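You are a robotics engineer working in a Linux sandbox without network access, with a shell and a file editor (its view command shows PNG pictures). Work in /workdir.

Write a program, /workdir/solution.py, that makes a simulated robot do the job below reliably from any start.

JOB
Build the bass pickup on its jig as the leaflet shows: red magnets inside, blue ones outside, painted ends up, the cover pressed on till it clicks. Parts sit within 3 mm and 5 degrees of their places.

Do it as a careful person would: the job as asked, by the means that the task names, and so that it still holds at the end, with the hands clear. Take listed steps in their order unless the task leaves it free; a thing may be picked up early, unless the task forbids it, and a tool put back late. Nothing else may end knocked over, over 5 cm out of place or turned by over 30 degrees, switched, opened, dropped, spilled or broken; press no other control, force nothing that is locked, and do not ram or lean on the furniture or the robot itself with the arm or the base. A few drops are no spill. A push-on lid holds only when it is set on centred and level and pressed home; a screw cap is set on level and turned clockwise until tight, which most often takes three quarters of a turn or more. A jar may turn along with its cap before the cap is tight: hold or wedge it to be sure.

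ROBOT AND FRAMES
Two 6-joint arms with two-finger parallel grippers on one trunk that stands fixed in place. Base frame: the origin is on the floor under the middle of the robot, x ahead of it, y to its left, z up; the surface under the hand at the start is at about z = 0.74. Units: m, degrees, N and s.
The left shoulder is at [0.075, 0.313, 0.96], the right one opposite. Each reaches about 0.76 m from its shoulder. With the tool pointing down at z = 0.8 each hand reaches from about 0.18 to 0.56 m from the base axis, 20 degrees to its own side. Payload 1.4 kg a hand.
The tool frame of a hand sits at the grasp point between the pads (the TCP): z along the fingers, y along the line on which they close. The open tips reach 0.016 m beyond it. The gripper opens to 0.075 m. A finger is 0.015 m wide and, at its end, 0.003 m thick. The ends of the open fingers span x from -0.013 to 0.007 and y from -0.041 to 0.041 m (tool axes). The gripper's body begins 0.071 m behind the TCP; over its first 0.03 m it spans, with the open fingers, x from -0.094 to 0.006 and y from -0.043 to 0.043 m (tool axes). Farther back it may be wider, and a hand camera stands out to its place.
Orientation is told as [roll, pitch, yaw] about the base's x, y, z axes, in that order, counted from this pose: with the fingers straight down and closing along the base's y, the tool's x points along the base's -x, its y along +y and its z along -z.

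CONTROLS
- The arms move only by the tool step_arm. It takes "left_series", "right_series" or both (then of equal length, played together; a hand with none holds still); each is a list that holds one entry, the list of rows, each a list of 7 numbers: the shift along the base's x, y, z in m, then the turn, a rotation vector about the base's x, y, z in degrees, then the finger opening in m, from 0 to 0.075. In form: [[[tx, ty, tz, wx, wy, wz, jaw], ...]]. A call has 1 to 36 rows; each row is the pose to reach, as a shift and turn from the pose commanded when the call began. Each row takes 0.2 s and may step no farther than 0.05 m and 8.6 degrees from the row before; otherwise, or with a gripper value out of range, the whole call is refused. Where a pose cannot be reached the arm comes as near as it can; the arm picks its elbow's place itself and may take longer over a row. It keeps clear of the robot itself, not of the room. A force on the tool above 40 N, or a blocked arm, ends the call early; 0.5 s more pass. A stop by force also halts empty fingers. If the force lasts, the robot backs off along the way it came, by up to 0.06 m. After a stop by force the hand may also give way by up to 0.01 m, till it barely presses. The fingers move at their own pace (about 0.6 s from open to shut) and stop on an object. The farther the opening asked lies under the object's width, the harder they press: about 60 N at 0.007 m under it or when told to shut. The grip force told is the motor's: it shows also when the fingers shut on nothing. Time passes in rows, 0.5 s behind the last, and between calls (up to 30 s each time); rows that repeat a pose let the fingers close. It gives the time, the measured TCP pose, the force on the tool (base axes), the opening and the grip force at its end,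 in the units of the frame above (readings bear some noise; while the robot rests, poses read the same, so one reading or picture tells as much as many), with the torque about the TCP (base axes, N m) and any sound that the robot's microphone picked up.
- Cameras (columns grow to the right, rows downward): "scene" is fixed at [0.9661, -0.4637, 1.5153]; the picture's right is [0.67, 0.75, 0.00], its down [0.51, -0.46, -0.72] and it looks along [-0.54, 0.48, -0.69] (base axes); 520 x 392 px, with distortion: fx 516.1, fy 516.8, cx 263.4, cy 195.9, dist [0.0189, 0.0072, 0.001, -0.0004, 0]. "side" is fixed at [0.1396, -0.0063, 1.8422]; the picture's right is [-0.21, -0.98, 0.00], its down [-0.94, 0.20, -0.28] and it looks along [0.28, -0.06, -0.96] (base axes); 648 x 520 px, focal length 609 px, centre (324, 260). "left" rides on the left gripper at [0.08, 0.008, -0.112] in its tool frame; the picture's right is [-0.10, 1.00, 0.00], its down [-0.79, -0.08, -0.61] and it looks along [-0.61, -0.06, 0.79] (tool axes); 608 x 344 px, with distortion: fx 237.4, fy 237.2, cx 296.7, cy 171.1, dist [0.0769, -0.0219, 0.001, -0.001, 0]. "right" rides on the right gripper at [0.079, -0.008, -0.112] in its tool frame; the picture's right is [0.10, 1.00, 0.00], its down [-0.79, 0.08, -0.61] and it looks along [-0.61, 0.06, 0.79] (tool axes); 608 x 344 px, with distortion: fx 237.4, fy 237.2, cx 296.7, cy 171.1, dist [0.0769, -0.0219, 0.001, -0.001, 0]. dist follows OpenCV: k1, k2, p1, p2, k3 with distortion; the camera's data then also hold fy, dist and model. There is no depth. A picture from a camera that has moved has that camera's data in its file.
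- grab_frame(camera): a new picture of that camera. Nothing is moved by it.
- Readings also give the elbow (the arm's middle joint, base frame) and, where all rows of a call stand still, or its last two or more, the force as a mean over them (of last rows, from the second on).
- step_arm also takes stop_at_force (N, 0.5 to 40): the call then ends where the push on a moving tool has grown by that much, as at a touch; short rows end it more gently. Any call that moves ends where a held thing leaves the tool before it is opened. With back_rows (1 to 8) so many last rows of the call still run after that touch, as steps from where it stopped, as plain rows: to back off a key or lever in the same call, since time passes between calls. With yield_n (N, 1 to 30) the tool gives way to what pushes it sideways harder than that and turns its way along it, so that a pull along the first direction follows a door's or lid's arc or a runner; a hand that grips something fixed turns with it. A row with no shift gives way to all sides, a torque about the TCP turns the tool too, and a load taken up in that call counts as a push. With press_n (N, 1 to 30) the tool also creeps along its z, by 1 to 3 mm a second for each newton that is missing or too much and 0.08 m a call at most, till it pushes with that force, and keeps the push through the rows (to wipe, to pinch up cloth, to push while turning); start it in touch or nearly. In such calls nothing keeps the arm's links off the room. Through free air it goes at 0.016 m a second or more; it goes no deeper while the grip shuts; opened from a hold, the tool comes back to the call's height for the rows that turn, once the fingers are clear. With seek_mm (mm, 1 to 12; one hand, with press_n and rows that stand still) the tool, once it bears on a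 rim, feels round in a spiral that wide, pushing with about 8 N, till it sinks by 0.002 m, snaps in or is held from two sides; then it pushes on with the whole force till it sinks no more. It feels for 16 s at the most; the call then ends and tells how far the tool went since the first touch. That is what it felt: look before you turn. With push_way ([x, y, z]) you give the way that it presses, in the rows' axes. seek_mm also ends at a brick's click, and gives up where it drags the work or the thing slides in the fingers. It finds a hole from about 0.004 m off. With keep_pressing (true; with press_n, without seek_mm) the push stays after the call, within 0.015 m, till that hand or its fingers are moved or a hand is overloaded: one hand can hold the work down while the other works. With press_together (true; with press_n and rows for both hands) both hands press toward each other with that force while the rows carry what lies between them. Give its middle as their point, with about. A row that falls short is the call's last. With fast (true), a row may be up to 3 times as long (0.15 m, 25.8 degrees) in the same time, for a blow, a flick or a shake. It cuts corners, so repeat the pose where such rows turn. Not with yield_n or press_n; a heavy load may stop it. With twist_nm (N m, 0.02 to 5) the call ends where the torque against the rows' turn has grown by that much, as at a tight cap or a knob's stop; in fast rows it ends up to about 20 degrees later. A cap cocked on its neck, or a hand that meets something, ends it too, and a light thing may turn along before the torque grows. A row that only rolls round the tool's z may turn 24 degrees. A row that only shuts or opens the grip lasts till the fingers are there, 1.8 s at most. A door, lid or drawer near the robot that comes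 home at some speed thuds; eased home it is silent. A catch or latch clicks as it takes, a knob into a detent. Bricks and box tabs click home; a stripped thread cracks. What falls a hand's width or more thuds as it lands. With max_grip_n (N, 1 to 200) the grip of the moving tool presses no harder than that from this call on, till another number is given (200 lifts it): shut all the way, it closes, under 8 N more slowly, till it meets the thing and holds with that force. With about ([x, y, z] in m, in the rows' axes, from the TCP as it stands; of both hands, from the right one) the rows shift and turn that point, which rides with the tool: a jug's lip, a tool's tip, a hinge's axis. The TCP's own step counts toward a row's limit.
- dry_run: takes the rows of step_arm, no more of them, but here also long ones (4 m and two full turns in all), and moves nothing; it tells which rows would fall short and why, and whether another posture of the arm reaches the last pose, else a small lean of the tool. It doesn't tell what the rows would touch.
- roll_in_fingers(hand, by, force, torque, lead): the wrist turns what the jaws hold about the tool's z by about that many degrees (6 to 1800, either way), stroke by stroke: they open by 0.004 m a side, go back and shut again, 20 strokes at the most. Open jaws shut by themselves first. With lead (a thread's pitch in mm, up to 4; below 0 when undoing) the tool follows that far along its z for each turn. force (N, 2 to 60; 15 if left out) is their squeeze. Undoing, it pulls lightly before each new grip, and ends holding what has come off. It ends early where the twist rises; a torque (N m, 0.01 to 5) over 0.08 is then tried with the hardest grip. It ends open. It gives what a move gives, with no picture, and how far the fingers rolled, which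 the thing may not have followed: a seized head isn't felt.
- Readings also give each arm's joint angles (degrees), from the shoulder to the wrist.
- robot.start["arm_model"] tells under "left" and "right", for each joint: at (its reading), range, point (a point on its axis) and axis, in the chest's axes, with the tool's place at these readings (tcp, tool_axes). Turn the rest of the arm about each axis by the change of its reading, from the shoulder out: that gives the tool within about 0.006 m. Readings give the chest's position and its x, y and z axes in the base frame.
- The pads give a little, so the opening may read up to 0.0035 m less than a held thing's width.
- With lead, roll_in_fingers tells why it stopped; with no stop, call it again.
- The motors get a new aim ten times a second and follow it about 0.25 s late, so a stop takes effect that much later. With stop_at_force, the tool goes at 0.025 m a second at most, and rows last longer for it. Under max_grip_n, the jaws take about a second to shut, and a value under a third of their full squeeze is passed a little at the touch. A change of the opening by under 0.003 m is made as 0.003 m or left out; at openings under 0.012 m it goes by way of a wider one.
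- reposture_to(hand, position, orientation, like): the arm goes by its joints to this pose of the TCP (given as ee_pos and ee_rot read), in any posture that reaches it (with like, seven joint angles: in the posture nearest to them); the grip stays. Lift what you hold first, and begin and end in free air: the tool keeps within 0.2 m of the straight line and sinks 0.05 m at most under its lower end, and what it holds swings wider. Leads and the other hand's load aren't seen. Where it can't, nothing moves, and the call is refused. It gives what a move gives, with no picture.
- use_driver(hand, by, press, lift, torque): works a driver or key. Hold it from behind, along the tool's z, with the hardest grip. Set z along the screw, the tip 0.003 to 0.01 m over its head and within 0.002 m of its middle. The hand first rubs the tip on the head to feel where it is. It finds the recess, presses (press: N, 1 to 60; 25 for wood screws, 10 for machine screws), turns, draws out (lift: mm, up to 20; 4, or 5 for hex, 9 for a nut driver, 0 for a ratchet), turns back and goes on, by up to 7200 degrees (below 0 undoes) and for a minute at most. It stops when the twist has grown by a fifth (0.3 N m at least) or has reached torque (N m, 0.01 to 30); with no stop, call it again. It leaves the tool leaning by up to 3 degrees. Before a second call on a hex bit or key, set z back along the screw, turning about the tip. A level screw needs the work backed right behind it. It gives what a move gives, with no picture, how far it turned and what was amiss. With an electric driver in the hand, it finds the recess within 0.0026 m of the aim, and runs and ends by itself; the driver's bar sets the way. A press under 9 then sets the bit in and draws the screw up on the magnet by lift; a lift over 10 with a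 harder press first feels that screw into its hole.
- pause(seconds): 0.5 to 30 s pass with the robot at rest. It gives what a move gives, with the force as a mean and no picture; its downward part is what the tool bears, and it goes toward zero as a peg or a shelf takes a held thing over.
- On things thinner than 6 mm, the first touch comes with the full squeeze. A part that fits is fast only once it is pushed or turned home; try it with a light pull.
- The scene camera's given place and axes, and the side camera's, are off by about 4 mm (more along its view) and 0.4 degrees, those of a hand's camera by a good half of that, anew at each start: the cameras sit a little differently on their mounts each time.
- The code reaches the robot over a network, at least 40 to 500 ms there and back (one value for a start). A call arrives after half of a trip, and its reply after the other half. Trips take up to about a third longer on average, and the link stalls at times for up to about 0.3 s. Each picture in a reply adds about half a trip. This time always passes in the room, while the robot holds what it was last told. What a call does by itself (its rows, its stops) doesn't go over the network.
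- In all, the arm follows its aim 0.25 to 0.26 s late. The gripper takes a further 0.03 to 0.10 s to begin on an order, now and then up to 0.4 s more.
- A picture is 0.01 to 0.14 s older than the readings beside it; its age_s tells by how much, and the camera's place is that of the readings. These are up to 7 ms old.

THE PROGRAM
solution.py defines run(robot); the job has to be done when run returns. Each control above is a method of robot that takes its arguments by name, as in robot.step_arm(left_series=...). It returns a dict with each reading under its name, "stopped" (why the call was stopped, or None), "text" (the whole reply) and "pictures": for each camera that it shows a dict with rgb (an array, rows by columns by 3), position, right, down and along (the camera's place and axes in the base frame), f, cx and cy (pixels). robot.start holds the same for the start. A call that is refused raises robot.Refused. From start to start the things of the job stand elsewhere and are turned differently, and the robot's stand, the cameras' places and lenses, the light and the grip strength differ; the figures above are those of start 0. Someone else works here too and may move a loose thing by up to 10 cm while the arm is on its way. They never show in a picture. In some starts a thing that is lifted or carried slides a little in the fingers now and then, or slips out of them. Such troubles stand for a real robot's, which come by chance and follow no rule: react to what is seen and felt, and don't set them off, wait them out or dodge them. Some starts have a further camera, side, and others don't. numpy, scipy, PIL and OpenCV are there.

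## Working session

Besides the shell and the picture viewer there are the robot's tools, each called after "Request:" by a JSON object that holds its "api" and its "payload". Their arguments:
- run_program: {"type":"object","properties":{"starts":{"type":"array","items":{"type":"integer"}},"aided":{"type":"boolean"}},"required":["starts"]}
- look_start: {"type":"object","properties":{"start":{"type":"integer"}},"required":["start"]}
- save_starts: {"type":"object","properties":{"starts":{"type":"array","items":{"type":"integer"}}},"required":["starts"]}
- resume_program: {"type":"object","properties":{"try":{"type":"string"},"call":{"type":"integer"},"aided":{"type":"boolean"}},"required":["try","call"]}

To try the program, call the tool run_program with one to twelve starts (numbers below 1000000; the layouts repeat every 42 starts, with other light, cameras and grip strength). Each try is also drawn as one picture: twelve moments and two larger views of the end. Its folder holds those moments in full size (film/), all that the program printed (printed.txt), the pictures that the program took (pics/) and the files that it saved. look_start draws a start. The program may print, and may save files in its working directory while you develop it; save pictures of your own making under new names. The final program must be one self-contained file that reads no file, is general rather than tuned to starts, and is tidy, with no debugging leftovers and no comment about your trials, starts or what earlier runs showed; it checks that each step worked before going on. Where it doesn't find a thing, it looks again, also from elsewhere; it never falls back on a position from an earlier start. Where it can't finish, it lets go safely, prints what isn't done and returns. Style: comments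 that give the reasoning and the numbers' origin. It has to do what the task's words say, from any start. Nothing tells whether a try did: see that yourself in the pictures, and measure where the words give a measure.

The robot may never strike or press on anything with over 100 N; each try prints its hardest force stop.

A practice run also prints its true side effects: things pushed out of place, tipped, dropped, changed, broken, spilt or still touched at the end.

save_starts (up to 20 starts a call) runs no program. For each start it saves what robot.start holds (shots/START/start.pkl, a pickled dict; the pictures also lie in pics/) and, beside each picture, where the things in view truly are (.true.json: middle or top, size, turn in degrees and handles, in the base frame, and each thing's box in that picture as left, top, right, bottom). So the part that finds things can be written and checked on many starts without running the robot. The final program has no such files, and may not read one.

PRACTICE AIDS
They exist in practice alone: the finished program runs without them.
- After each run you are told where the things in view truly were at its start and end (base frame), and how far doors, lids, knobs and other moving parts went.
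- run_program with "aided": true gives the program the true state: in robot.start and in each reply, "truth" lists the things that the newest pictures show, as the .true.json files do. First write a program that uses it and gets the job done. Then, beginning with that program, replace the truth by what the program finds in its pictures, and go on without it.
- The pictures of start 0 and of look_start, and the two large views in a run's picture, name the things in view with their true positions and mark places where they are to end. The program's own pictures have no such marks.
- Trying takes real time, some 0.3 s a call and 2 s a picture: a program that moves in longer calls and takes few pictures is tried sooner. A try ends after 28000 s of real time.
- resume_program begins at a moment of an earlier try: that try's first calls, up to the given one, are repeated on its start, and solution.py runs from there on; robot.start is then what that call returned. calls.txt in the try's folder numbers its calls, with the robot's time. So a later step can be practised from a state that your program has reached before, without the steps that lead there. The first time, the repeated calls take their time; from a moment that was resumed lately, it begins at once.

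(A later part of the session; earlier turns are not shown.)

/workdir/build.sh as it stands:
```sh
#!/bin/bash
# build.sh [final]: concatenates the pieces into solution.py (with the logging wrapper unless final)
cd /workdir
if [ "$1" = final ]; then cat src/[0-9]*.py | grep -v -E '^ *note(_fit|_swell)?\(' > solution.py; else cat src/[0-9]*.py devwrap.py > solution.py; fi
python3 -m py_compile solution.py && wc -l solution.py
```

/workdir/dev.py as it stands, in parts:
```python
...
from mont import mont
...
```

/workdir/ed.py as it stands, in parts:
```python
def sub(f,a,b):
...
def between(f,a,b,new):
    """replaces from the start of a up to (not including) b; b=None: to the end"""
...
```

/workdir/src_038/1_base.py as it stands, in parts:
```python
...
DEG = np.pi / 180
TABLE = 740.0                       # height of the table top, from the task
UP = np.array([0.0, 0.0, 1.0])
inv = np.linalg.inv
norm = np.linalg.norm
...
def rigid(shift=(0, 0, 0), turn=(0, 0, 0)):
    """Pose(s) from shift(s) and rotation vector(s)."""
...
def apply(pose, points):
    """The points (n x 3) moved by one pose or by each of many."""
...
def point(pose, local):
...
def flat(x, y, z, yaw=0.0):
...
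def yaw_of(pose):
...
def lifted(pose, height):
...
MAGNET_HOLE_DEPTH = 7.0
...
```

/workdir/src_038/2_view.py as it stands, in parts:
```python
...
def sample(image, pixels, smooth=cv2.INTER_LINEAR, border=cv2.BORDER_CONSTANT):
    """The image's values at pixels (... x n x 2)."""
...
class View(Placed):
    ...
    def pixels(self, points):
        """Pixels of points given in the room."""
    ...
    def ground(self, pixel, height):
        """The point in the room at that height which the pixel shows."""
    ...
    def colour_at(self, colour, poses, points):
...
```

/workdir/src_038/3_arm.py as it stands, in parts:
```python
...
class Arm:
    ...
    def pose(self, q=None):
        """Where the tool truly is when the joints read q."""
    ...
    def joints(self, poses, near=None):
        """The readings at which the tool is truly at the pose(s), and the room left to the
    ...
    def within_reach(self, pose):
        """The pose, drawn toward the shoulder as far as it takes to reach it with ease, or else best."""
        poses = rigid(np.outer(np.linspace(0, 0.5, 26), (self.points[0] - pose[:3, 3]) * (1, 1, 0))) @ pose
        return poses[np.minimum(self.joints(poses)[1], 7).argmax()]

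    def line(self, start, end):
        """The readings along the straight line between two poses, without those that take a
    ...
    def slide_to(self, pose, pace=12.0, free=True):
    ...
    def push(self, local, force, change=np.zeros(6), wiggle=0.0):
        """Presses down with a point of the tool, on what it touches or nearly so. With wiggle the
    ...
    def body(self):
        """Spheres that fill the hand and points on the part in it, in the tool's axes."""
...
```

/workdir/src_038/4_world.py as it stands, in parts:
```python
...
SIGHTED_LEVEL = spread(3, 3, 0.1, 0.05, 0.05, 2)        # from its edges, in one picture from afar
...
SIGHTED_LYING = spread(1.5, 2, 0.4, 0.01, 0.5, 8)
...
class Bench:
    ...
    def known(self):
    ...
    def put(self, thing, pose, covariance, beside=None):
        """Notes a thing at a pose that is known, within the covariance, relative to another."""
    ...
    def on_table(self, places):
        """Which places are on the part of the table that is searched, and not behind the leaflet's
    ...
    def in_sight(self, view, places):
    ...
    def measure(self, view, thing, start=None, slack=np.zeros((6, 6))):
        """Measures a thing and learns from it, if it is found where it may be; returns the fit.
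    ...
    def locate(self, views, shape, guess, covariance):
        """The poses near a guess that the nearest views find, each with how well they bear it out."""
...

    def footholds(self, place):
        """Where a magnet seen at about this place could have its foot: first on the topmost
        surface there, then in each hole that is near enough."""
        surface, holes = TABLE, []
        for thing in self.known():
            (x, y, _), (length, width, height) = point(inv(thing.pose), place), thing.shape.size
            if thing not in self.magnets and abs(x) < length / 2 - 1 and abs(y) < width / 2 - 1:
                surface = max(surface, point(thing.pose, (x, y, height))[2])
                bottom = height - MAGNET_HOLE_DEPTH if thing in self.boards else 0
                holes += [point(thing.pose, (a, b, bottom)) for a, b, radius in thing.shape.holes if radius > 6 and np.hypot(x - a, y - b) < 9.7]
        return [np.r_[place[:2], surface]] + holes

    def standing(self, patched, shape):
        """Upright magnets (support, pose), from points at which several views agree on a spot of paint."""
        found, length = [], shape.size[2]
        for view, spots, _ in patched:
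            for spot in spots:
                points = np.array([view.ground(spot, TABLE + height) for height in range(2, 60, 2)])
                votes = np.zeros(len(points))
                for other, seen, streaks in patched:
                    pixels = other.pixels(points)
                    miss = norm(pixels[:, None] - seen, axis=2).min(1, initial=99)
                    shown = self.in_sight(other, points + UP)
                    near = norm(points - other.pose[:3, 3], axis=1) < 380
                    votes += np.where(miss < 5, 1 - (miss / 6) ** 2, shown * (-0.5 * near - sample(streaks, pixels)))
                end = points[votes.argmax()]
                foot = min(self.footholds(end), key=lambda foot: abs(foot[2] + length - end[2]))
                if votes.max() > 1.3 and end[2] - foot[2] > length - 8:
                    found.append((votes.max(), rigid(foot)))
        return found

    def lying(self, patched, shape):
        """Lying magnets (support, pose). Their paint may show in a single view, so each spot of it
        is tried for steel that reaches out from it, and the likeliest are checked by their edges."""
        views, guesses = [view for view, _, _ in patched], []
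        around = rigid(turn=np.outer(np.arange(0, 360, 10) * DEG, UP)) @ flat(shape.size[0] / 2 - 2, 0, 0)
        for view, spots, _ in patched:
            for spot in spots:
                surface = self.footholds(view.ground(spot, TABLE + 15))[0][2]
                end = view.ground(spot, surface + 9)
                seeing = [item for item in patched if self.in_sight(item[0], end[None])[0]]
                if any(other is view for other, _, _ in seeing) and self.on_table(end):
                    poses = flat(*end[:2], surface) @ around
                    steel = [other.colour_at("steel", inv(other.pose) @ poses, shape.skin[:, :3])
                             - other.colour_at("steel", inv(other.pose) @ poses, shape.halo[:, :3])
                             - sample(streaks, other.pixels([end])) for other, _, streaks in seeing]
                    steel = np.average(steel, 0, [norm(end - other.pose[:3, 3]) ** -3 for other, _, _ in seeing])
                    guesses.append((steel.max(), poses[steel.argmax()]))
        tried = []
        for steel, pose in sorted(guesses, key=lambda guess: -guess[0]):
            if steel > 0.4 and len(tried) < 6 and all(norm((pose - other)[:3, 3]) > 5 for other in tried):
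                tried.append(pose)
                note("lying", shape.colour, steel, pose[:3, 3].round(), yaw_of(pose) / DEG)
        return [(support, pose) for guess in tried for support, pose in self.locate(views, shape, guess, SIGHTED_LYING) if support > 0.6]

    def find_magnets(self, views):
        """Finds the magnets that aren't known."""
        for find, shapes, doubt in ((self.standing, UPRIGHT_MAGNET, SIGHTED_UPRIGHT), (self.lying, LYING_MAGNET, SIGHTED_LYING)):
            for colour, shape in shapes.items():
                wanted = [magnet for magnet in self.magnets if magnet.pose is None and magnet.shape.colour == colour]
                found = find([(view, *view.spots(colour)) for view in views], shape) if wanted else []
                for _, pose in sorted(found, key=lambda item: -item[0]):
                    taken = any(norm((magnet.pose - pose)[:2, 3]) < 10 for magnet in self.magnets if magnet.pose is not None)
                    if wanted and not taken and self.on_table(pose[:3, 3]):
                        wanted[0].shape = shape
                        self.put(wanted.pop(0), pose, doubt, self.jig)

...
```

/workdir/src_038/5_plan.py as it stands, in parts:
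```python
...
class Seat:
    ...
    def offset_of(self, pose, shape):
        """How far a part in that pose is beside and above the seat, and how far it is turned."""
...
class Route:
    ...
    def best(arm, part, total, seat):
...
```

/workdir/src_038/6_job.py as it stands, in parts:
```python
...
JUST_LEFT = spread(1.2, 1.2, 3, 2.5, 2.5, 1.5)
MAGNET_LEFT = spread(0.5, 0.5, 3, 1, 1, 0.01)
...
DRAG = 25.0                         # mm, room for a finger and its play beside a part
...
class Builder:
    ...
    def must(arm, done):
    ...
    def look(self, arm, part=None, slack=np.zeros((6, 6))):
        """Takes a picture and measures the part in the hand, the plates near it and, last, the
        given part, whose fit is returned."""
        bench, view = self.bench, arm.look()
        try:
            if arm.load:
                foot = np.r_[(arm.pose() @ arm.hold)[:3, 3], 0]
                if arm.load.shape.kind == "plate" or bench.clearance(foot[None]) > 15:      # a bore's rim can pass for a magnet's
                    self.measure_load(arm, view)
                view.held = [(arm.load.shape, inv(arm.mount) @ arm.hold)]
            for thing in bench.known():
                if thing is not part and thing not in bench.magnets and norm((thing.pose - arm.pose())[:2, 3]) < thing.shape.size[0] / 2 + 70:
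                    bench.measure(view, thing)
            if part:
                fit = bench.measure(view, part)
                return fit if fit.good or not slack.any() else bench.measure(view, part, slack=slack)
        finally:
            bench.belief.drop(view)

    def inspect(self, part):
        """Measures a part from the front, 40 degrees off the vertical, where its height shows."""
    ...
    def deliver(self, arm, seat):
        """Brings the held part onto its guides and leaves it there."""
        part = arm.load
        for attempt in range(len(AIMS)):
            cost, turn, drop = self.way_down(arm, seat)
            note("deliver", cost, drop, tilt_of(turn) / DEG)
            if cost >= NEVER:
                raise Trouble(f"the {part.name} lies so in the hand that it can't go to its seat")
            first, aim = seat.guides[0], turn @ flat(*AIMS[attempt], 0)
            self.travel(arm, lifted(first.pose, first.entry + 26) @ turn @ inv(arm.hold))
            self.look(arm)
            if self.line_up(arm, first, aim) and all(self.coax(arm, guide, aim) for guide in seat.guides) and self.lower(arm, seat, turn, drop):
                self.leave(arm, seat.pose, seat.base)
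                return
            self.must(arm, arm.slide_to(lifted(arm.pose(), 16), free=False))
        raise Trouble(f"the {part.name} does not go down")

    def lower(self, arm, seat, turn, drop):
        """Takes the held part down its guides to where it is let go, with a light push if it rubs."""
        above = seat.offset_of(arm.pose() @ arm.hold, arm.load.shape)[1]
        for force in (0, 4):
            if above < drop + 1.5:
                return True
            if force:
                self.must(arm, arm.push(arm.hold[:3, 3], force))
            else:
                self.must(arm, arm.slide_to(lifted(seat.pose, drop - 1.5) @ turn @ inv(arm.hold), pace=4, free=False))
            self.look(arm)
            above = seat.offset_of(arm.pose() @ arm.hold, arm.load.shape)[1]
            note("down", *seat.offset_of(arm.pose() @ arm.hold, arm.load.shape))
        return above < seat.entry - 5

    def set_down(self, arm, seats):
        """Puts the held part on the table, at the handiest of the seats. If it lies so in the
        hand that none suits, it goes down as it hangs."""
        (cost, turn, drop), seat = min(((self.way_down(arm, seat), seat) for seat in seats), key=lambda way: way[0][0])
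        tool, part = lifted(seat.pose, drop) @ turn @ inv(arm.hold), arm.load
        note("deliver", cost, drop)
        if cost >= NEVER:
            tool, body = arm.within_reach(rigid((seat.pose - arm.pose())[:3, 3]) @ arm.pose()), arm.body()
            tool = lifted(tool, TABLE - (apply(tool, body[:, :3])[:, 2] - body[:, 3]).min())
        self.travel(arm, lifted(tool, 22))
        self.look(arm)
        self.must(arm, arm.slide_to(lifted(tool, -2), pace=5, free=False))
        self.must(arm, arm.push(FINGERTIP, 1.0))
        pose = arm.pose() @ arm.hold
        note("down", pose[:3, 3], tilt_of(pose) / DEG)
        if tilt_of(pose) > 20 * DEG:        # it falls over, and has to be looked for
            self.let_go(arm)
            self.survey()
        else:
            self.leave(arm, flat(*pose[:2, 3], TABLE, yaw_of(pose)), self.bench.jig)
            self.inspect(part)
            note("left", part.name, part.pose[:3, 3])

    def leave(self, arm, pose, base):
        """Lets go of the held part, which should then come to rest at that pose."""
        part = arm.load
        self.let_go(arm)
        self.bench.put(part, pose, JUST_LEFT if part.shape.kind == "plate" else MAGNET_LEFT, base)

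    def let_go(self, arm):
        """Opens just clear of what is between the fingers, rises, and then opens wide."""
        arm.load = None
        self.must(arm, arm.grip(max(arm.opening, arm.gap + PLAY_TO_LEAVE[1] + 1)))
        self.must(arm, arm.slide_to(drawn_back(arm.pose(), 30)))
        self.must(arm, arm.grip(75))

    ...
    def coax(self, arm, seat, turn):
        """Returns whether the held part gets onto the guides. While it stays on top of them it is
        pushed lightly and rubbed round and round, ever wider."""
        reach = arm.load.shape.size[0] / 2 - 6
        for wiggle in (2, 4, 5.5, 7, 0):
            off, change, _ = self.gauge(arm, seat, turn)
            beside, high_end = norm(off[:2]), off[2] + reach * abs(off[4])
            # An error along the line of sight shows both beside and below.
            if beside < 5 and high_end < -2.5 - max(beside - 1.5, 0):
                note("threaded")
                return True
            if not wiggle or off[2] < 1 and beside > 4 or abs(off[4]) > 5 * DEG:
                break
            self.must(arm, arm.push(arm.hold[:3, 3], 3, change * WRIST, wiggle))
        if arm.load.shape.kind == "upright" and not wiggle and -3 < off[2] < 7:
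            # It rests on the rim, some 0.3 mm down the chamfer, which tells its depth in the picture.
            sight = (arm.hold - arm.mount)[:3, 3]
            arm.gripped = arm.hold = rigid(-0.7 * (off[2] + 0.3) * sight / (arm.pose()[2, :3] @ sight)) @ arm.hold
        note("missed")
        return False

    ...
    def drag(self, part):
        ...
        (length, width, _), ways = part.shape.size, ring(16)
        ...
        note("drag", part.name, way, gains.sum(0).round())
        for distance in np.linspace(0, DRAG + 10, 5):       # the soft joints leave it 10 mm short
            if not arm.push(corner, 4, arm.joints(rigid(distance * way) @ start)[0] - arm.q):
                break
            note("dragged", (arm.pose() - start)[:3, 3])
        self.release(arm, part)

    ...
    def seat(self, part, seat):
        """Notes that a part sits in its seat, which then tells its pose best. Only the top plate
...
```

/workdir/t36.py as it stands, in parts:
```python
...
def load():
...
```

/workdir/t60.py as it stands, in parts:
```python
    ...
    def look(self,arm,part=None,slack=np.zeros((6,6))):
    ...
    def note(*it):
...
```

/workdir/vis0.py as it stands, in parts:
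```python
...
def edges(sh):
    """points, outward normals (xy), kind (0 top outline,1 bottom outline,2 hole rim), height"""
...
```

```bash
cd /workdir && python - <<'E'
from ed import *
sub('3','''        """The pose, drawn toward the shoulder as far as it takes to reach it with ease, or else best."""
        poses = rigid(np.outer(np.linspace(0, 0.5, 26), (self.points[0] - pose[:3, 3]) * (1, 1, 0))) @ pose
        return poses[np.minimum(self.joints(poses)[1], 7).argmax()]
''','''        """The pose, drawn toward the shoulder as far as it takes to reach it with ease, or else
        best. Within 290 mm of the trunk's axis the wrist might meet the robot's body."""
        poses = rigid(np.outer(np.linspace(0, 0.5, 26), (self.points[0] - pose[:3, 3]) * (1, 1, 0))) @ pose
        return poses[np.where(norm(poses[:, :2, 3], axis=1) > 290, np.minimum(self.joints(poses)[1], 7), -999).argmax()]
''')
sub('6','''        """Takes a picture and measures the part in the hand, the plates near it and, last, the
        given part, whose fit is returned."""''','''        """Takes a picture and measures the part in the hand, the plates near it and, last, the
        given part, whose fit is returned. Over bare table, the jig and the boards in the
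        background tell the hand's height."""''')
sub('6','''            for thing in bench.known():
                if thing is not part and thing not in bench.magnets and norm((thing.pose - arm.pose())[:2, 3]) < thing.shape.size[0] / 2 + 70:
                    bench.measure(view, thing)
''','''            others = [thing for thing in bench.known() if thing is not part and thing not in bench.magnets]
            near = [thing for thing in others if norm((thing.pose - arm.pose())[:2, 3]) < thing.shape.size[0] / 2 + 70]
            if not any([bench.measure(view, thing).good for thing in near]):
                for thing in others:
                    if thing not in near and thing not in bench.plates:
                        bench.measure(view, thing)
''')
between('6','    def lower(self','    def set_down','''    def lower(self, arm, seat, turn, drop):
        """Takes the held part down its guides to where it is let go, with a light push if it rubs.
        Returns whether it is surely on them. A magnet that stops early only seemed to be."""
        shape = arm.load.shape
        above = seat.offset_of(arm.pose() @ arm.hold, shape)[1]
        for force in (0, 4):
            if above < min(drop + 1.5, 7.5):
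                return True
            if force:
                self.must(arm, arm.push(arm.hold[:3, 3], force))
            else:
                self.must(arm, arm.slide_to(lifted(seat.pose, drop - 1.5) @ turn @ inv(arm.hold), pace=4, free=False))
            self.look(arm)
            above = seat.offset_of(arm.pose() @ arm.hold, shape)[1]
            note("down", *seat.offset_of(arm.pose() @ arm.hold, shape))
        if above < seat.entry - (5 if shape.kind == "plate" else 6.5):
            return True
        self.learn_depth(arm, above - seat.entry)
        return False

    @staticmethod
    def learn_depth(arm, height):
        """A picture tells a held magnet's distance only to a few mm. But one that doesn't enter
        rests on the rim, some 0.3 mm down the chamfer, at whatever height it seems to be."""
        if arm.load.shape.kind == "upright" and abs(height) < 7:
            sight = (arm.hold - arm.mount)[:3, 3]
            arm.gripped = arm.hold = rigid(-0.7 * (height + 0.3) * sight / (arm.pose()[2, :3] @ sight)) @ arm.hold

''')
between('6','        if arm.load.shape.kind == "upright" and not wiggle and -3','        note("missed")','''        if not wiggle:
            self.learn_depth(arm, off[2])
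''')
sub('6','''        for distance in np.linspace(0, DRAG + 10, 5):       # the soft joints leave it 10 mm short
            if not arm.push(corner, 4, arm.joints(rigid(distance * way) @ start)[0] - arm.q):
                break
''','''        for distance in np.arange(0, DRAG + 36, 10):        # the soft joints leave it some 25 mm behind
            if not arm.push(corner, 4, arm.joints(rigid(distance * way) @ start)[0] - arm.q) or (arm.pose() - start)[:3, 3] @ way > DRAG - 5:
                break
''')
sub('6','''            self.leave(arm, flat(*pose[:2, 3], TABLE, yaw_of(pose)), self.bench.jig)
            self.inspect(part)
''','''            self.let_go(arm)
            self.bench.put(part, flat(*pose[:2, 3], TABLE, yaw_of(pose)), SIGHTED_LEVEL, self.bench.jig)
            self.inspect(part)
''')
between('6','    def leave(self','    def let_go','')
sub('6','''                self.leave(arm, seat.pose, seat.base)
                return
''','''                self.let_go(arm)
                self.bench.put(part, seat.pose, JUST_LEFT if part.shape.kind == "plate" else MAGNET_LEFT, seat.base)
                return
''')
E
cat ed.py; cat lyset.py | head -30; cat t58.py; cat t51.py; cat svl.py
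```

```text
def sub(f,a,b):
    f=f if '/' in f or f.startswith('dev') else [x for x in __import__('glob').glob('/workdir/src/*') if x.split('/')[-1].startswith(f+'_')][0]
    s=open(f).read(); assert s.count(a)==1,(f,a[:60],s.count(a)); open(f,'w').write(s.replace(a,b))
def between(f,a,b,new):
    """replaces from the start of a up to (not including) b; b=None: to the end"""
    f=f if '/' in f or f.startswith('dev') else [x for x in __import__('glob').glob('/workdir/src/*') if x.split('/')[-1].startswith(f+'_')][0]
    s=open(f).read(); assert s.count(a)==1,(f,a[:60],s.count(a)); i=s.index(a); j=len(s) if b is None else s.index(b,i+1); open(f,'w').write(s[:i]+new+s[j:])
LY=[('034_47',15,'blue',377,-360,740,-5),('034_47',185,'red',497,-207,740,155),('034_47',251,'blue',316,-51,740,134),('034_53',15,'blue',505,-109,740,-113),
('035_43',218,'blue',484,-154,740,180),('035_44',311,'blue',563,-333,752,5),('035_44',311,'red',458,-201,740,26),('035_47',15,'blue',377,-360,740,-5),('035_47',240,'blue',505,-267,752,177),('035_47',435,'red',519,-214,740,165),
('035_47',521,'blue',370,-7,740,-40),('035_47',620,'blue',385,-122,740,165),('035_47',715,'blue',300,-62,740,168),('035_47',715,'blue',331,-57,740,88),('035_58',391,'blue',467,-49,740,-157),
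('035_58',583,'red',454,-155,752,-153),('035_58',1015,'blue',391,17,740,-122),('037_131',15,'blue',378,-360,740,-5)]
def path(r,k):return f'runs/{r[:3]}_start{r[4:]}/surveys/{int(k):04d}.pkl'
"""lying-magnet candidates in the labelled surveys"""
from svl import *
import dev
from lyset import *
for r,k in sorted({l[:2] for l in LY}):
    B,V=load_survey(path(r,k));B.find_slabs(V);B.leaflet or B.find_leaflet(V);print(r,k,len(V),[l[2:] for l in LY if l[:2]==(r,k)])
    for c,S in LYING_MAGNET.items():
        sc={};dev.note=lambda *a:sc.update({tuple(a[3]):a[2]}) if a[0]=='lying' else 0
        F=B.lying([(v,*v.spots(c)) for v in V],S)
        for s,p in F:
            pts=[(2.3-S.size[0]/2,y,11.6) for y in (-2,0,2)]
            W=sorted([(norm((v.pose-p)[:3,3]),v.colour_at(c,inv(v.pose)@p,pts),v.colour_at('steel',inv(v.pose)@p,S.skin[:,:3])) for v in V if v.shows(apply(inv(v.pose)@p,pts),B.blockers(v)).all()])[:4]
            k0=min(sc,key=lambda q:norm(np.array(q)-p[:3,3]))
            print('   ',c,f"{s:.2f}{p[:3,3].round().astype(int)}{yaw_of(p)/DEG:.0f} pre{sc[k0]:.2f}",'paint',np.array(W)[:,1] if W else '','steel',np.array(W)[:,2] if W else '',flush=True)
"""t51.py out glob...: what is found in the pickled surveys"""
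from svl import *
out={}
for f in sorted(sum([glob.glob(g) for g in sys.argv[2:]],[])):
    B,V=load_survey(f);t0=time.time();was={t for t in B.known()}
    B.find_all(V) if hasattr(B,'find_all') else (B.find_slabs(V),B.leaflet or B.find_leaflet(V),B.find_magnets(V))
    out[f]=[(t.name,t.shape.kind,t in was,t.pose) for t in B.plates+B.boards+B.magnets]
    print(f[5:-4].replace('/surveys/',' '),len(V),f"{time.time()-t0:.0f}s",*[f"{n[:2]}?" if p is None else f"{n[0]}{k[0]}{p[:3,3].round().astype(int)}{yaw_of(p)/DEG:.0f}" for n,k,w,p in out[f] if not w and (p is None or k=='lying')],flush=True)
    pickle.dump(out,open(sys.argv[1],'wb'))
"""loads a pickled survey into a Bench and Views of the present src"""
from dev import *
_logs={}
def load_survey(f,handled=False):
    D=pickle.load(open(f,'rb'));run=f.split('/')[-3]
    if run not in _logs:_logs.clear();_logs[run]=pickle.load(open(f'/workdir/runs/{run}/log.pkl','rb'))
    L=_logs[run];B=Bench();views=[]
    for t,(pose,former,kind) in zip([B.jig]+B.boards+B.plates+B.magnets,D['things']):
        t.former=(former[0] if former else None) if isinstance(former,list) else former
        if t in B.plates and handled and t.former is not None:t.postures=POSTURES.get(t.shape.colour,t.postures)
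        if kind=='lying':t.shape=LYING_MAGNET[t.shape.colour]
        if pose is not None:B.put(t,pose,SEATED)
    if D['leaflet']:B.leaflet=Thing('leaflet',Shape(D['leaflet'][1],None));B.put(B.leaflet,D['leaflet'][0],SEATED)
    for d in D['views']:
        p=list(L[d['call']][2]['pictures'].values())[0];v=View(dict(p,rgb=cv2.imdecode(p['rgb'],1)),None,d['wood'])
        v.clear=np.unpackbits(d['clear']).reshape(v.clear.shape).astype(np.float32);v.slopes*=v.clear[...,None];v.tones,_=v._tones(d['wood']);v.pose=d['pose'];v.call=d['call'];views.append(v)
        B.belief.add(v,spread(1,1,1,.2,.2,.2))
    return B,views
```

```bash
cd /workdir && python - <<'E'
from ed import *
between('4','    def footholds(self','    def standing','''    def surface(self, places):
        """The height of the topmost thing but a magnet at each of the places, or of the table."""
        heights = np.full(len(places), TABLE)
        for thing in self.known():
            local, size = apply(inv(thing.pose), places), thing.shape.size
            over = (np.abs(local[:, :2]) < size[:2] / 2 - 1).all(1) & (thing not in self.magnets)
            heights = np.maximum(heights, over * apply(thing.pose, local * (1, 1, 0) + size * UP)[:, 2])
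        return heights

    def footholds(self, place):
        """Where a magnet seen at about this place could have its foot: on the surface there, or
        in a hole that is near enough."""
        feet = [np.r_[place[:2], self.surface(place[None])]]
        for thing in self.known():
            bottom = thing.shape.size[2] - MAGNET_HOLE_DEPTH if thing in self.boards else 0
            holes = [point(thing.pose, (x, y, bottom)) for x, y, radius in thing.shape.holes if radius > 6]
            feet += [hole for hole in holes if norm((hole - place)[:2]) < 9.7]
        return feet

''')
between('4','    def lying(self','    def find_magnets','''    def lying(self, patched, shape):
        """Lying magnets (support, pose). Their paint may show in a single view, so each spot of it
        is tried, on each surface, for steel that reaches out from it. The likeliest are checked
        by their edges."""
        views, guesses, half = [view for view, _, _ in patched], [], shape.size[0] / 2 - 2
        around = rigid(turn=np.outer(np.arange(0, 360, 10) * DEG, UP)) @ flat(half, 0, 0)
        levels = {TABLE} | {thing.heights[1::2].mean() for thing in self.known() if thing not in self.magnets}
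        for view, spots, _ in patched:
            for spot, level in product(spots, levels):
                end = view.ground(spot, level + 9)
                poses = flat(*end[:2], level) @ around
                poses = poses[np.abs(self.surface(poses[:, :3, 3]) - level) < 1.5]
                if len(poses) and self.on_table(end) and self.in_sight(view, end[None])[0]:
                    seeing = [item for item in patched if self.in_sight(item[0], end[None])[0]]
                    steel = [other.colour_at("steel", inv(other.pose) @ poses, shape.skin[:, :3])
                             - other.colour_at("steel", inv(other.pose) @ poses, shape.halo[:, :3])
                             - sample(streaks, other.pixels([end])) for other, _, streaks in seeing]
                    steel = np.average(steel, 0, [norm(end - other.pose[:3, 3]) ** -3 for other, _, _ in seeing])
                    guesses.append((steel.max(), poses[steel.argmax()]))
        tried = []
        for steel, pose in sorted(guesses, key=lambda guess: -guess[0]):
            if steel > 0.4 and len(tried) < 6 and all(norm((pose - other)[:3, 3]) > 5 for other in tried):
                tried.append(pose)
                note("lying", shape.colour, steel, pose[:3, 3].round(), yaw_of(pose) / DEG)
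        return [(support, pose) for guess in tried for support, pose in self.locate(views, shape, guess, SIGHTED_LYING) if support > 0.6]

''')
s=open('lyset.py').read().replace("('037_131',15,'blue',378,-360,740,-5)]","('037_131',15,'blue',378,-360,740,-5),('038_5',429,'blue',470,-134,775,90),('038_5',461,'blue',470,-134,775,90),('038_5',515,'blue',470,-134,775,90),('038_5',579,'blue',470,-134,775,90)]")
open('lyset.py','w').write(s)
E
timeout 570 python t58.py 2>&1 | cut -c1-170
```

```text
034_47 15 6 [('blue', 377, -360, 740, -5)]
    blue 1.54[ 376 -359  740]-4 pre0.97 paint [1. 1. 1.] steel [0.93 0.94 0.95]
    blue 1.63[ 376 -358  740]-1 pre0.97 paint [1. 1. 1.] steel [0.91 0.8  0.96]
    blue 1.54[ 376 -360  740]-5 pre0.97 paint [1. 1. 1.] steel [0.92 0.96 0.93]
034_47 185 20 [('red', 497, -207, 740, 155)]
    blue 1.21[ 378 -357  740]-14 pre0.89 paint [1.  1.  1.  0.9] steel [1.   0.88 0.96 0.85]
    blue 1.79[ 378 -355  740]-3 pre0.89 paint [1. 1. 1. 1.] steel [0.83 0.97 0.91 0.95]
    blue 1.98[ 378 -357  740]-7 pre0.89 paint [1. 1. 1. 1.] steel [1.   0.97 0.98 0.82]
    red 1.66[ 497 -207  740]153 pre0.79 paint [0.98 1.   0.7  0.83] steel [0.89 0.92 0.85 0.72]
    red 1.85[ 497 -207  740]155 pre0.79 paint [0.94 1.   0.48 0.8 ] steel [0.81 0.91 0.83 0.72]
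    red 1.76[ 496 -205  740]157 pre0.79 paint [0.75 0.31 0.31 0.33] steel [0.89 0.76 0.84 0.62]
034_47 251 6 [('blue', 316, -51, 740, 134)]
    blue 1.92[316 -51 740]136 pre0.91 paint [1.   1.   0.95 0.91] steel [0.98 0.91 0.96 0.68]
    blue 1.95[316 -51 740]134 pre0.91 paint [1.   1.   0.98 0.99] steel [0.99 0.84 0.99 0.65]
    blue 1.96[316 -52 740]135 pre0.91 paint [1.   1.   0.86 0.96] steel [0.97 0.92 0.96 0.73]
    red 1.68[ 497 -205  740]159 pre0.81 paint [0.39 0.01 0.09 0.15] steel [0.89 0.87 0.69 0.85]
    red 1.59[ 497 -205  740]151 pre0.81 paint [0.83 0.03 0.42 0.08] steel [0.87 0.87 0.74 0.85]
    red 1.61[ 497 -207  740]156 pre0.81 paint [0.9  0.02 0.76 0.13] steel [0.84 0.77 0.91 0.69]
034_53 15 6 [('blue', 505, -109, 740, -113)]
    blue 2.08[ 504 -109  740]-116 pre0.97 paint [1.   0.79 0.66 1.  ] steel [0.99 0.95 0.92 0.98]
    blue 2.15[ 505 -109  740]-114 pre0.97 paint [1.   0.88 0.78 1.  ] steel [1.   0.97 0.94 0.96]
    blue 2.19[ 504 -110  740]-112 pre0.97 paint [1.   0.93 0.7  1.  ] steel [0.99 0.99 0.96 0.94]
035_43 218 28 [('blue', 484, -154, 740, 180)]
    blue 1.76[ 486 -154  740]-177 pre0.81 paint [0.98 0.86 0.82 0.23] steel [0.8  0.97 0.98 0.79]
    blue 1.78[ 486 -154  740]-176 pre0.81 paint [0.97 0.82 0.26 0.82] steel [0.78 0.96 0.91 0.97]
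    blue 1.77[ 486 -154  740]-176 pre0.81 paint [0.99 0.88 0.85 0.23] steel [0.82 0.97 0.99 0.83]
035_44 311 6 [('blue', 563, -333, 752, 5), ('red', 458, -201, 740, 26)]
    blue 1.12[ 563 -334  752]5 pre0.77 paint [1.   0.89 0.76] steel [0.77 0.86 0.93]
    blue 1.00[ 563 -334  752]4 pre0.77 paint [1.   0.93 0.84] steel [0.77 0.87 0.94]
    blue 1.14[ 561 -330  752]9 pre0.77 paint [1. 1. 1.] steel [0.42 0.82 0.86]
    red 1.93[ 458 -201  740]23 pre0.94 paint [1.   1.   0.98 0.82] steel [0.88 0.87 0.79 0.86]
    red 1.69[ 458 -202  740]22 pre0.94 paint [1.   1.   1.   0.81] steel [0.9  0.9  0.82 0.85]
    red 1.57[ 458 -201  740]26 pre0.94 paint [1. 1. 1. 1.] steel [0.97 0.93 0.73 0.96]
035_47 15 6 [('blue', 377, -360, 740, -5)]
    blue 1.52[ 376 -359  740]-4 pre0.97 paint [1. 1. 1.] steel [0.93 0.96 0.95]
    blue 1.59[ 376 -359  740]-1 pre0.97 paint [1. 1. 1.] steel [0.91 0.82 0.96]
    blue 1.49[ 376 -360  740]-5 pre0.97 paint [1. 1. 1.] steel [0.92 0.96 0.93]
035_47 240 6 [('blue', 505, -267, 752, 177)]
    blue 1.94[ 378 -356  740]-3 pre0.98 paint [1. 1. 1.] steel [0.97 0.9  0.97]
    blue 1.89[ 377 -358  740]-7 pre0.98 paint [1. 1. 1.] steel [0.94 0.97 0.87]
    blue 1.91[ 377 -356  740]-4 pre0.98 paint [1. 1. 1.] steel [0.95 0.93 0.94]
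    blue 1.17[ 504 -267  752]178 pre0.80 paint [0.21 0.29 0.01 0.05] steel [0.92 0.98 0.63 0.58]
    blue 1.17[ 505 -267  752]166 pre0.80 paint [0.67 0.79 0.05 0.09] steel [0.96 0.94 0.79 0.73]
    blue 1.28[ 506 -267  752]176 pre0.80 paint [0.81 0.85 0.36 0.46] steel [0.89 0.87 0.69 0.62]
035_47 435 28 [('red', 519, -214, 740, 165)]
    blue 1.95[ 506 -265  752]177 pre0.85 paint [1.   0.99 1.   0.99] steel [0.98 0.9  0.87 0.95]
    blue 1.76[ 506 -266  752]177 pre0.85 paint [1.   1.   0.87 1.  ] steel [0.92 0.93 0.7  0.72]
    blue 2.00[ 506 -265  752]179 pre0.85 paint [1.   0.99 1.   1.  ] steel [0.98 0.9  0.82 0.88]
    red 1.40[ 518 -216  740]163 pre0.71 paint [0.97 0.81 0.95 0.76] steel [0.95 0.78 0.9  0.73]
    red 1.36[ 517 -215  740]161 pre0.71 paint [1.   0.73 0.89 1.  ] steel [0.97 0.87 0.89 0.91]
    red 1.41[ 518 -217  740]162 pre0.71 paint [0.76 0.68 0.99 0.56] steel [0.83 0.73 0.89 0.54]
035_47 521 28 [('blue', 370, -7, 740, -40)]
    blue 1.98[369  -7 740]-43 pre0.78 paint [1. 1. 1. 1.] steel [0.97 0.94 0.8  0.12]
    blue 2.01[369  -7 740]-43 pre0.78 paint [1. 1. 1. 1.] steel [0.98 0.96 0.81 0.13]
    blue 2.07[370  -7 740]-38 pre0.78 paint [1. 1. 1. 1.] steel [0.88 0.98 0.91 0.13]
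    red 1.37[ 517 -215  740]161 pre0.77 paint [0.96 0.77 0.74 1.  ] steel [0.93 0.81 0.79 0.92]
    red 1.38[ 517 -216  740]160 pre0.77 paint [0.97 0.78 0.82 1.  ] steel [0.95 0.81 0.78 0.94]
    red 1.41[ 517 -216  740]162 pre0.77 paint [0.71 0.56 0.99 0.61] steel [0.86 0.77 0.9  0.66]
035_47 620 28 [('blue', 385, -122, 740, 165)]
    blue 2.20[ 385 -122  740]164 pre0.86 paint [1. 1. 1. 1.] steel [1.   0.42 0.92 1.  ]
    blue 2.21[ 385 -122  740]164 pre0.86 paint [1. 1. 1. 1.] steel [1.   0.44 0.9  1.  ]
    blue 1.95[ 385 -121  740]162 pre0.86 paint [1.   1.   0.9  0.93] steel [0.85 0.53 0.65 0.99]
    red 1.34[ 517 -215  740]159 pre0.71 paint [0.89 0.58 0.71 0.99] steel [0.92 0.77 0.76 0.83]
    red 1.41[ 517 -213  740]167 pre0.71 paint [0.81 0.9  0.74 0.47] steel [0.91 0.84 0.88 0.7 ]
    red 1.26[ 517 -216  740]162 pre0.71 paint [0.85 0.57 0.6  0.99] steel [0.88 0.72 0.65 0.91]
035_47 715 28 [('blue', 300, -62, 740, 168), ('blue', 331, -57, 740, 88)]
    blue 1.70[330 -57 740]90 pre0.92 paint [1. 1. 1. 1.] steel [1.   1.   0.99 0.92]
    blue 1.70[330 -57 740]91 pre0.92 paint [1. 1. 1. 1.] steel [1.   0.98 0.97 0.89]
    blue 1.72[331 -57 740]90 pre0.92 paint [1. 1. 1. 1.] steel [1.   1.   0.99 0.94]
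    blue 2.01[299 -62 740]168 pre0.91 paint [1. 1. 1. 1.] steel [0.99 1.   1.   1.  ]
    blue 2.01[299 -61 740]165 pre0.91 paint [1. 1. 1. 1.] steel [0.96 1.   0.91 0.99]
    blue 1.91[299 -63 740]168 pre0.91 paint [1. 1. 1. 1.] steel [1.   1.   1.   0.99]
    red 1.23[ 517 -216  740]163 pre0.76 paint [0.97 0.81 0.62 0.15] steel [0.95 0.8  0.74 0.8 ]
    red 1.34[ 517 -216  740]161 pre0.76 paint [0.97 0.86 0.72 0.25] steel [0.97 0.81 0.76 0.81]
    red 1.42[ 517 -217  740]164 pre0.76 paint [0.63 0.55 0.74 0.13] steel [0.68 0.57 0.91 0.68]
035_58 391 20 [('blue', 467, -49, 740, -157)]
    blue 1.46[467 -49 740]-157 pre0.85 paint [0.95 0.98 0.68 0.33] steel [1.   0.8  0.96 0.95]
    blue 1.58[468 -50 740]-161 pre0.85 paint [0.74 0.82 0.35 0.1 ] steel [0.99 0.9  0.88 0.89]
035_58 583 20 [('red', 454, -155, 752, -153)]
    blue 1.63[466 -50 740]-156 pre0.86 paint [1.   0.95 0.72 0.36] steel [1.   0.87 0.94 0.95]
    blue 1.77[467 -51 740]-161 pre0.86 paint [0.59 0.74 0.26 0.13] steel [0.95 0.92 0.88 0.85]
    blue 1.39[466 -49 740]-153 pre0.86 paint [0.75 0.65 0.8  0.31] steel [0.99 0.63 0.96 0.89]
    red 1.86[ 454 -155  752]-154 pre0.83 paint [1.   0.91 1.   0.88] steel [0.94 0.79 1.   0.85]
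    red 1.76[ 454 -155  752]-155 pre0.83 paint [1.   0.86 0.99 0.75] steel [0.92 0.83 0.98 0.84]
    red 1.79[ 454 -155  752]-153 pre0.83 paint [1.   0.95 1.   0.9 ] steel [0.96 0.85 0.99 0.86]
    red 0.98[ 456 -156  752]-139 pre0.83 paint [0.99 0.78 0.94 0.62] steel [0.7  0.81 0.5  0.66]
    red 1.37[ 452 -152  752]-153 pre0.83 paint [0.81 0.4  1.   0.56] steel [0.82 0.38 0.99 0.79]
    red 1.66[ 453 -154  752]-148 pre0.83 paint [1.   0.67 1.   0.87] steel [0.98 0.83 1.   0.87]
035_58 1015 6 [('blue', 391, 17, 740, -122)]
    blue 1.61[391  17 740]-122 pre0.93 paint [1.   0.94 1.   0.83] steel [0.92 0.92 0.9  0.86]
    blue 1.49[391  17 740]-126 pre0.93 paint [0.92 0.96 0.98 0.84] steel [0.88 0.9  0.88 0.84]
    blue 1.58[391  16 740]-119 pre0.93 paint [1.   1.   0.99 0.9 ] steel [0.79 0.92 0.84 0.87]
037_131 15 6 [('blue', 378, -360, 740, -5)]
    blue 1.51[ 377 -360  740]-3 pre0.99 paint [1. 1. 1.] steel [1.   0.91 0.99]
    blue 1.61[ 377 -359  740]-1 pre0.99 paint [1. 1. 1.] steel [0.95 0.74 0.99]
    blue 1.64[ 377 -360  740]-4 pre0.99 paint [1. 1. 1.] steel [0.99 1.   0.99]
038_5 429 6 [('blue', 470, -134, 775, 90)]
    blue 1.28[ 465 -130  775]113 pre0.66 paint [1.   1.   0.93 1.  ] steel [0.64 0.56 0.93 0.51]
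    blue 1.12[ 464 -131  774]116 pre0.66 paint [0.75 1.   0.84 1.  ] steel [0.68 0.71 0.81 0.67]
    blue 1.30[ 467 -130  775]114 pre0.66 paint [0.84 0.99 0.74 1.  ] steel [0.5  0.35 0.87 0.33]
038_5 461 20 [('blue', 470, -134, 775, 90)]
    blue 1.67[ 465 -129  775]113 pre0.72 paint [0.99 1.   1.   0.72] steel [0.89 0.54 0.6  0.97]
    blue 1.66[ 464 -130  775]113 pre0.72 paint [1.   1.   1.   0.68] steel [0.88 0.64 0.64 0.89]
    blue 1.66[ 464 -129  775]120 pre0.72 paint [0.98 1.   1.   0.62] steel [0.84 0.72 0.73 0.92]
038_5 515 20 [('blue', 470, -134, 775, 90)]
    blue 1.33[ 464 -130  775]118 pre0.72 paint [1.   0.97 0.99 1.  ] steel [0.67 0.91 0.73 0.62]
    blue 1.40[ 465 -130  775]110 pre0.72 paint [1.   1.   0.99 1.  ] steel [0.45 0.92 0.56 0.39]
    blue 1.49[ 464 -130  775]113 pre0.72 paint [1. 1. 1. 1.] steel [0.6  0.94 0.66 0.51]
038_5 579 20 [('blue', 470, -134, 775, 90)]
    blue 1.34[ 465 -130  775]111 pre0.73 paint [1.   1.   0.98 1.  ] steel [0.92 0.46 0.55 0.37]
    blue 1.31[ 464 -130  775]118 pre0.73 paint [0.96 1.   1.   1.  ] steel [0.86 0.73 0.74 0.65]
    blue 1.33[ 464 -130  775]111 pre0.73 paint [1. 1. 1. 1.] steel [0.93 0.66 0.67 0.53]
    red 1.20[ 465 -129  774]111 pre0.43 paint [0. 0. 0. 0.] steel [0.87 0.39 0.43 0.34]
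```

```bash
cd /workdir && python - <<'E'
from ed import *
sub('4','steel > 0.4 and','steel > 0.55 and')
E
ls runs/*/surveys/*.pkl | wc -l; cat e5.py; ./build.sh; mkdir -p frozen && cp -r src frozen/ ; cat dev.py | head -20
```

```text
250


# experiment: parts are let fall on their way, to practise the recovery
_rng = np.random.default_rng(int(_time.time() * 1000) % 100000)
_drops = {}
_deliver, _send = Builder.deliver, Arm.send
DROPS = {"plate": 1, "upright": 1}
def _exp_deliver(self, arm, seat):
    part = arm.load
    if _drops.get(part, 0) < DROPS.get(part.shape.kind, 0):
        _drops[part] = _drops.get(part, 0) + 1
        arm.drop_at = _rng.uniform(0.15, 0.9)
    _deliver(self, arm, seat)
def _exp_call(self, control, **kw):
    if control == "step_arm" and getattr(self, "drop_at", None):
        rows = kw[self.name + "_series"][0]
        k = int(self.drop_at * len(rows)); self.drop_at = None
        for r in rows[k:]: r[6] = min((self.gap + 8) / 1000, 0.075)
        del rows[k + 3:]
        self.take_reading(_call(self, control, **kw))
        note("EXP drop", self.load.name, self.pose()[:3, 3])
        self.command_known = False
        self.settle_command()
        raise Trouble("EXP dropped " + self.load.name)
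    return _call(self, control, **kw)
_call = Arm.call
Arm.call = _exp_call
Builder.deliver = _exp_deliver
ROUNDS = 200
2103 solution.py
"""development helpers: loads the src pieces into this namespace"""
import sys,pickle,glob,time,os
SRC=''.join(open(f).read() for f in sorted(glob.glob('/workdir/src/[0-9]*.py')))
open('/workdir/_all.py','w').write(SRC)
exec(compile(SRC,'/workdir/_all.py','exec'))
from mont import mont
np.set_printoptions(precision=2,suppress=True,linewidth=200)
class Fake:
    def __init__(s,start): s.start=start
def bgr(v): return np.ascontiguousarray(np.clip(v.image,0,255).astype(np.uint8)[...,::-1])
def big(v,k=3): return cv2.resize(bgr(v),None,fx=k,fy=k,interpolation=cv2.INTER_CUBIC)
def dots(im,px,k=3,c=(0,255,0),r=1):
    for p in px:
        if np.isfinite(p).all() and abs(p).max()<5000: cv2.circle(im,tuple(np.round(((p+.5)*k-.5)*16).astype(int)),int(r*16),c,-1,cv2.LINE_AA,4)
note=note_fit=note_swell=lambda *a:None
```

```bash
cd /workdir && (nohup nice python t51.py v/new_all.pkl 'runs/03[4-8]*/surveys/*.pkl' > o1 2>&1 &) ; echo started
```

```text
started
```

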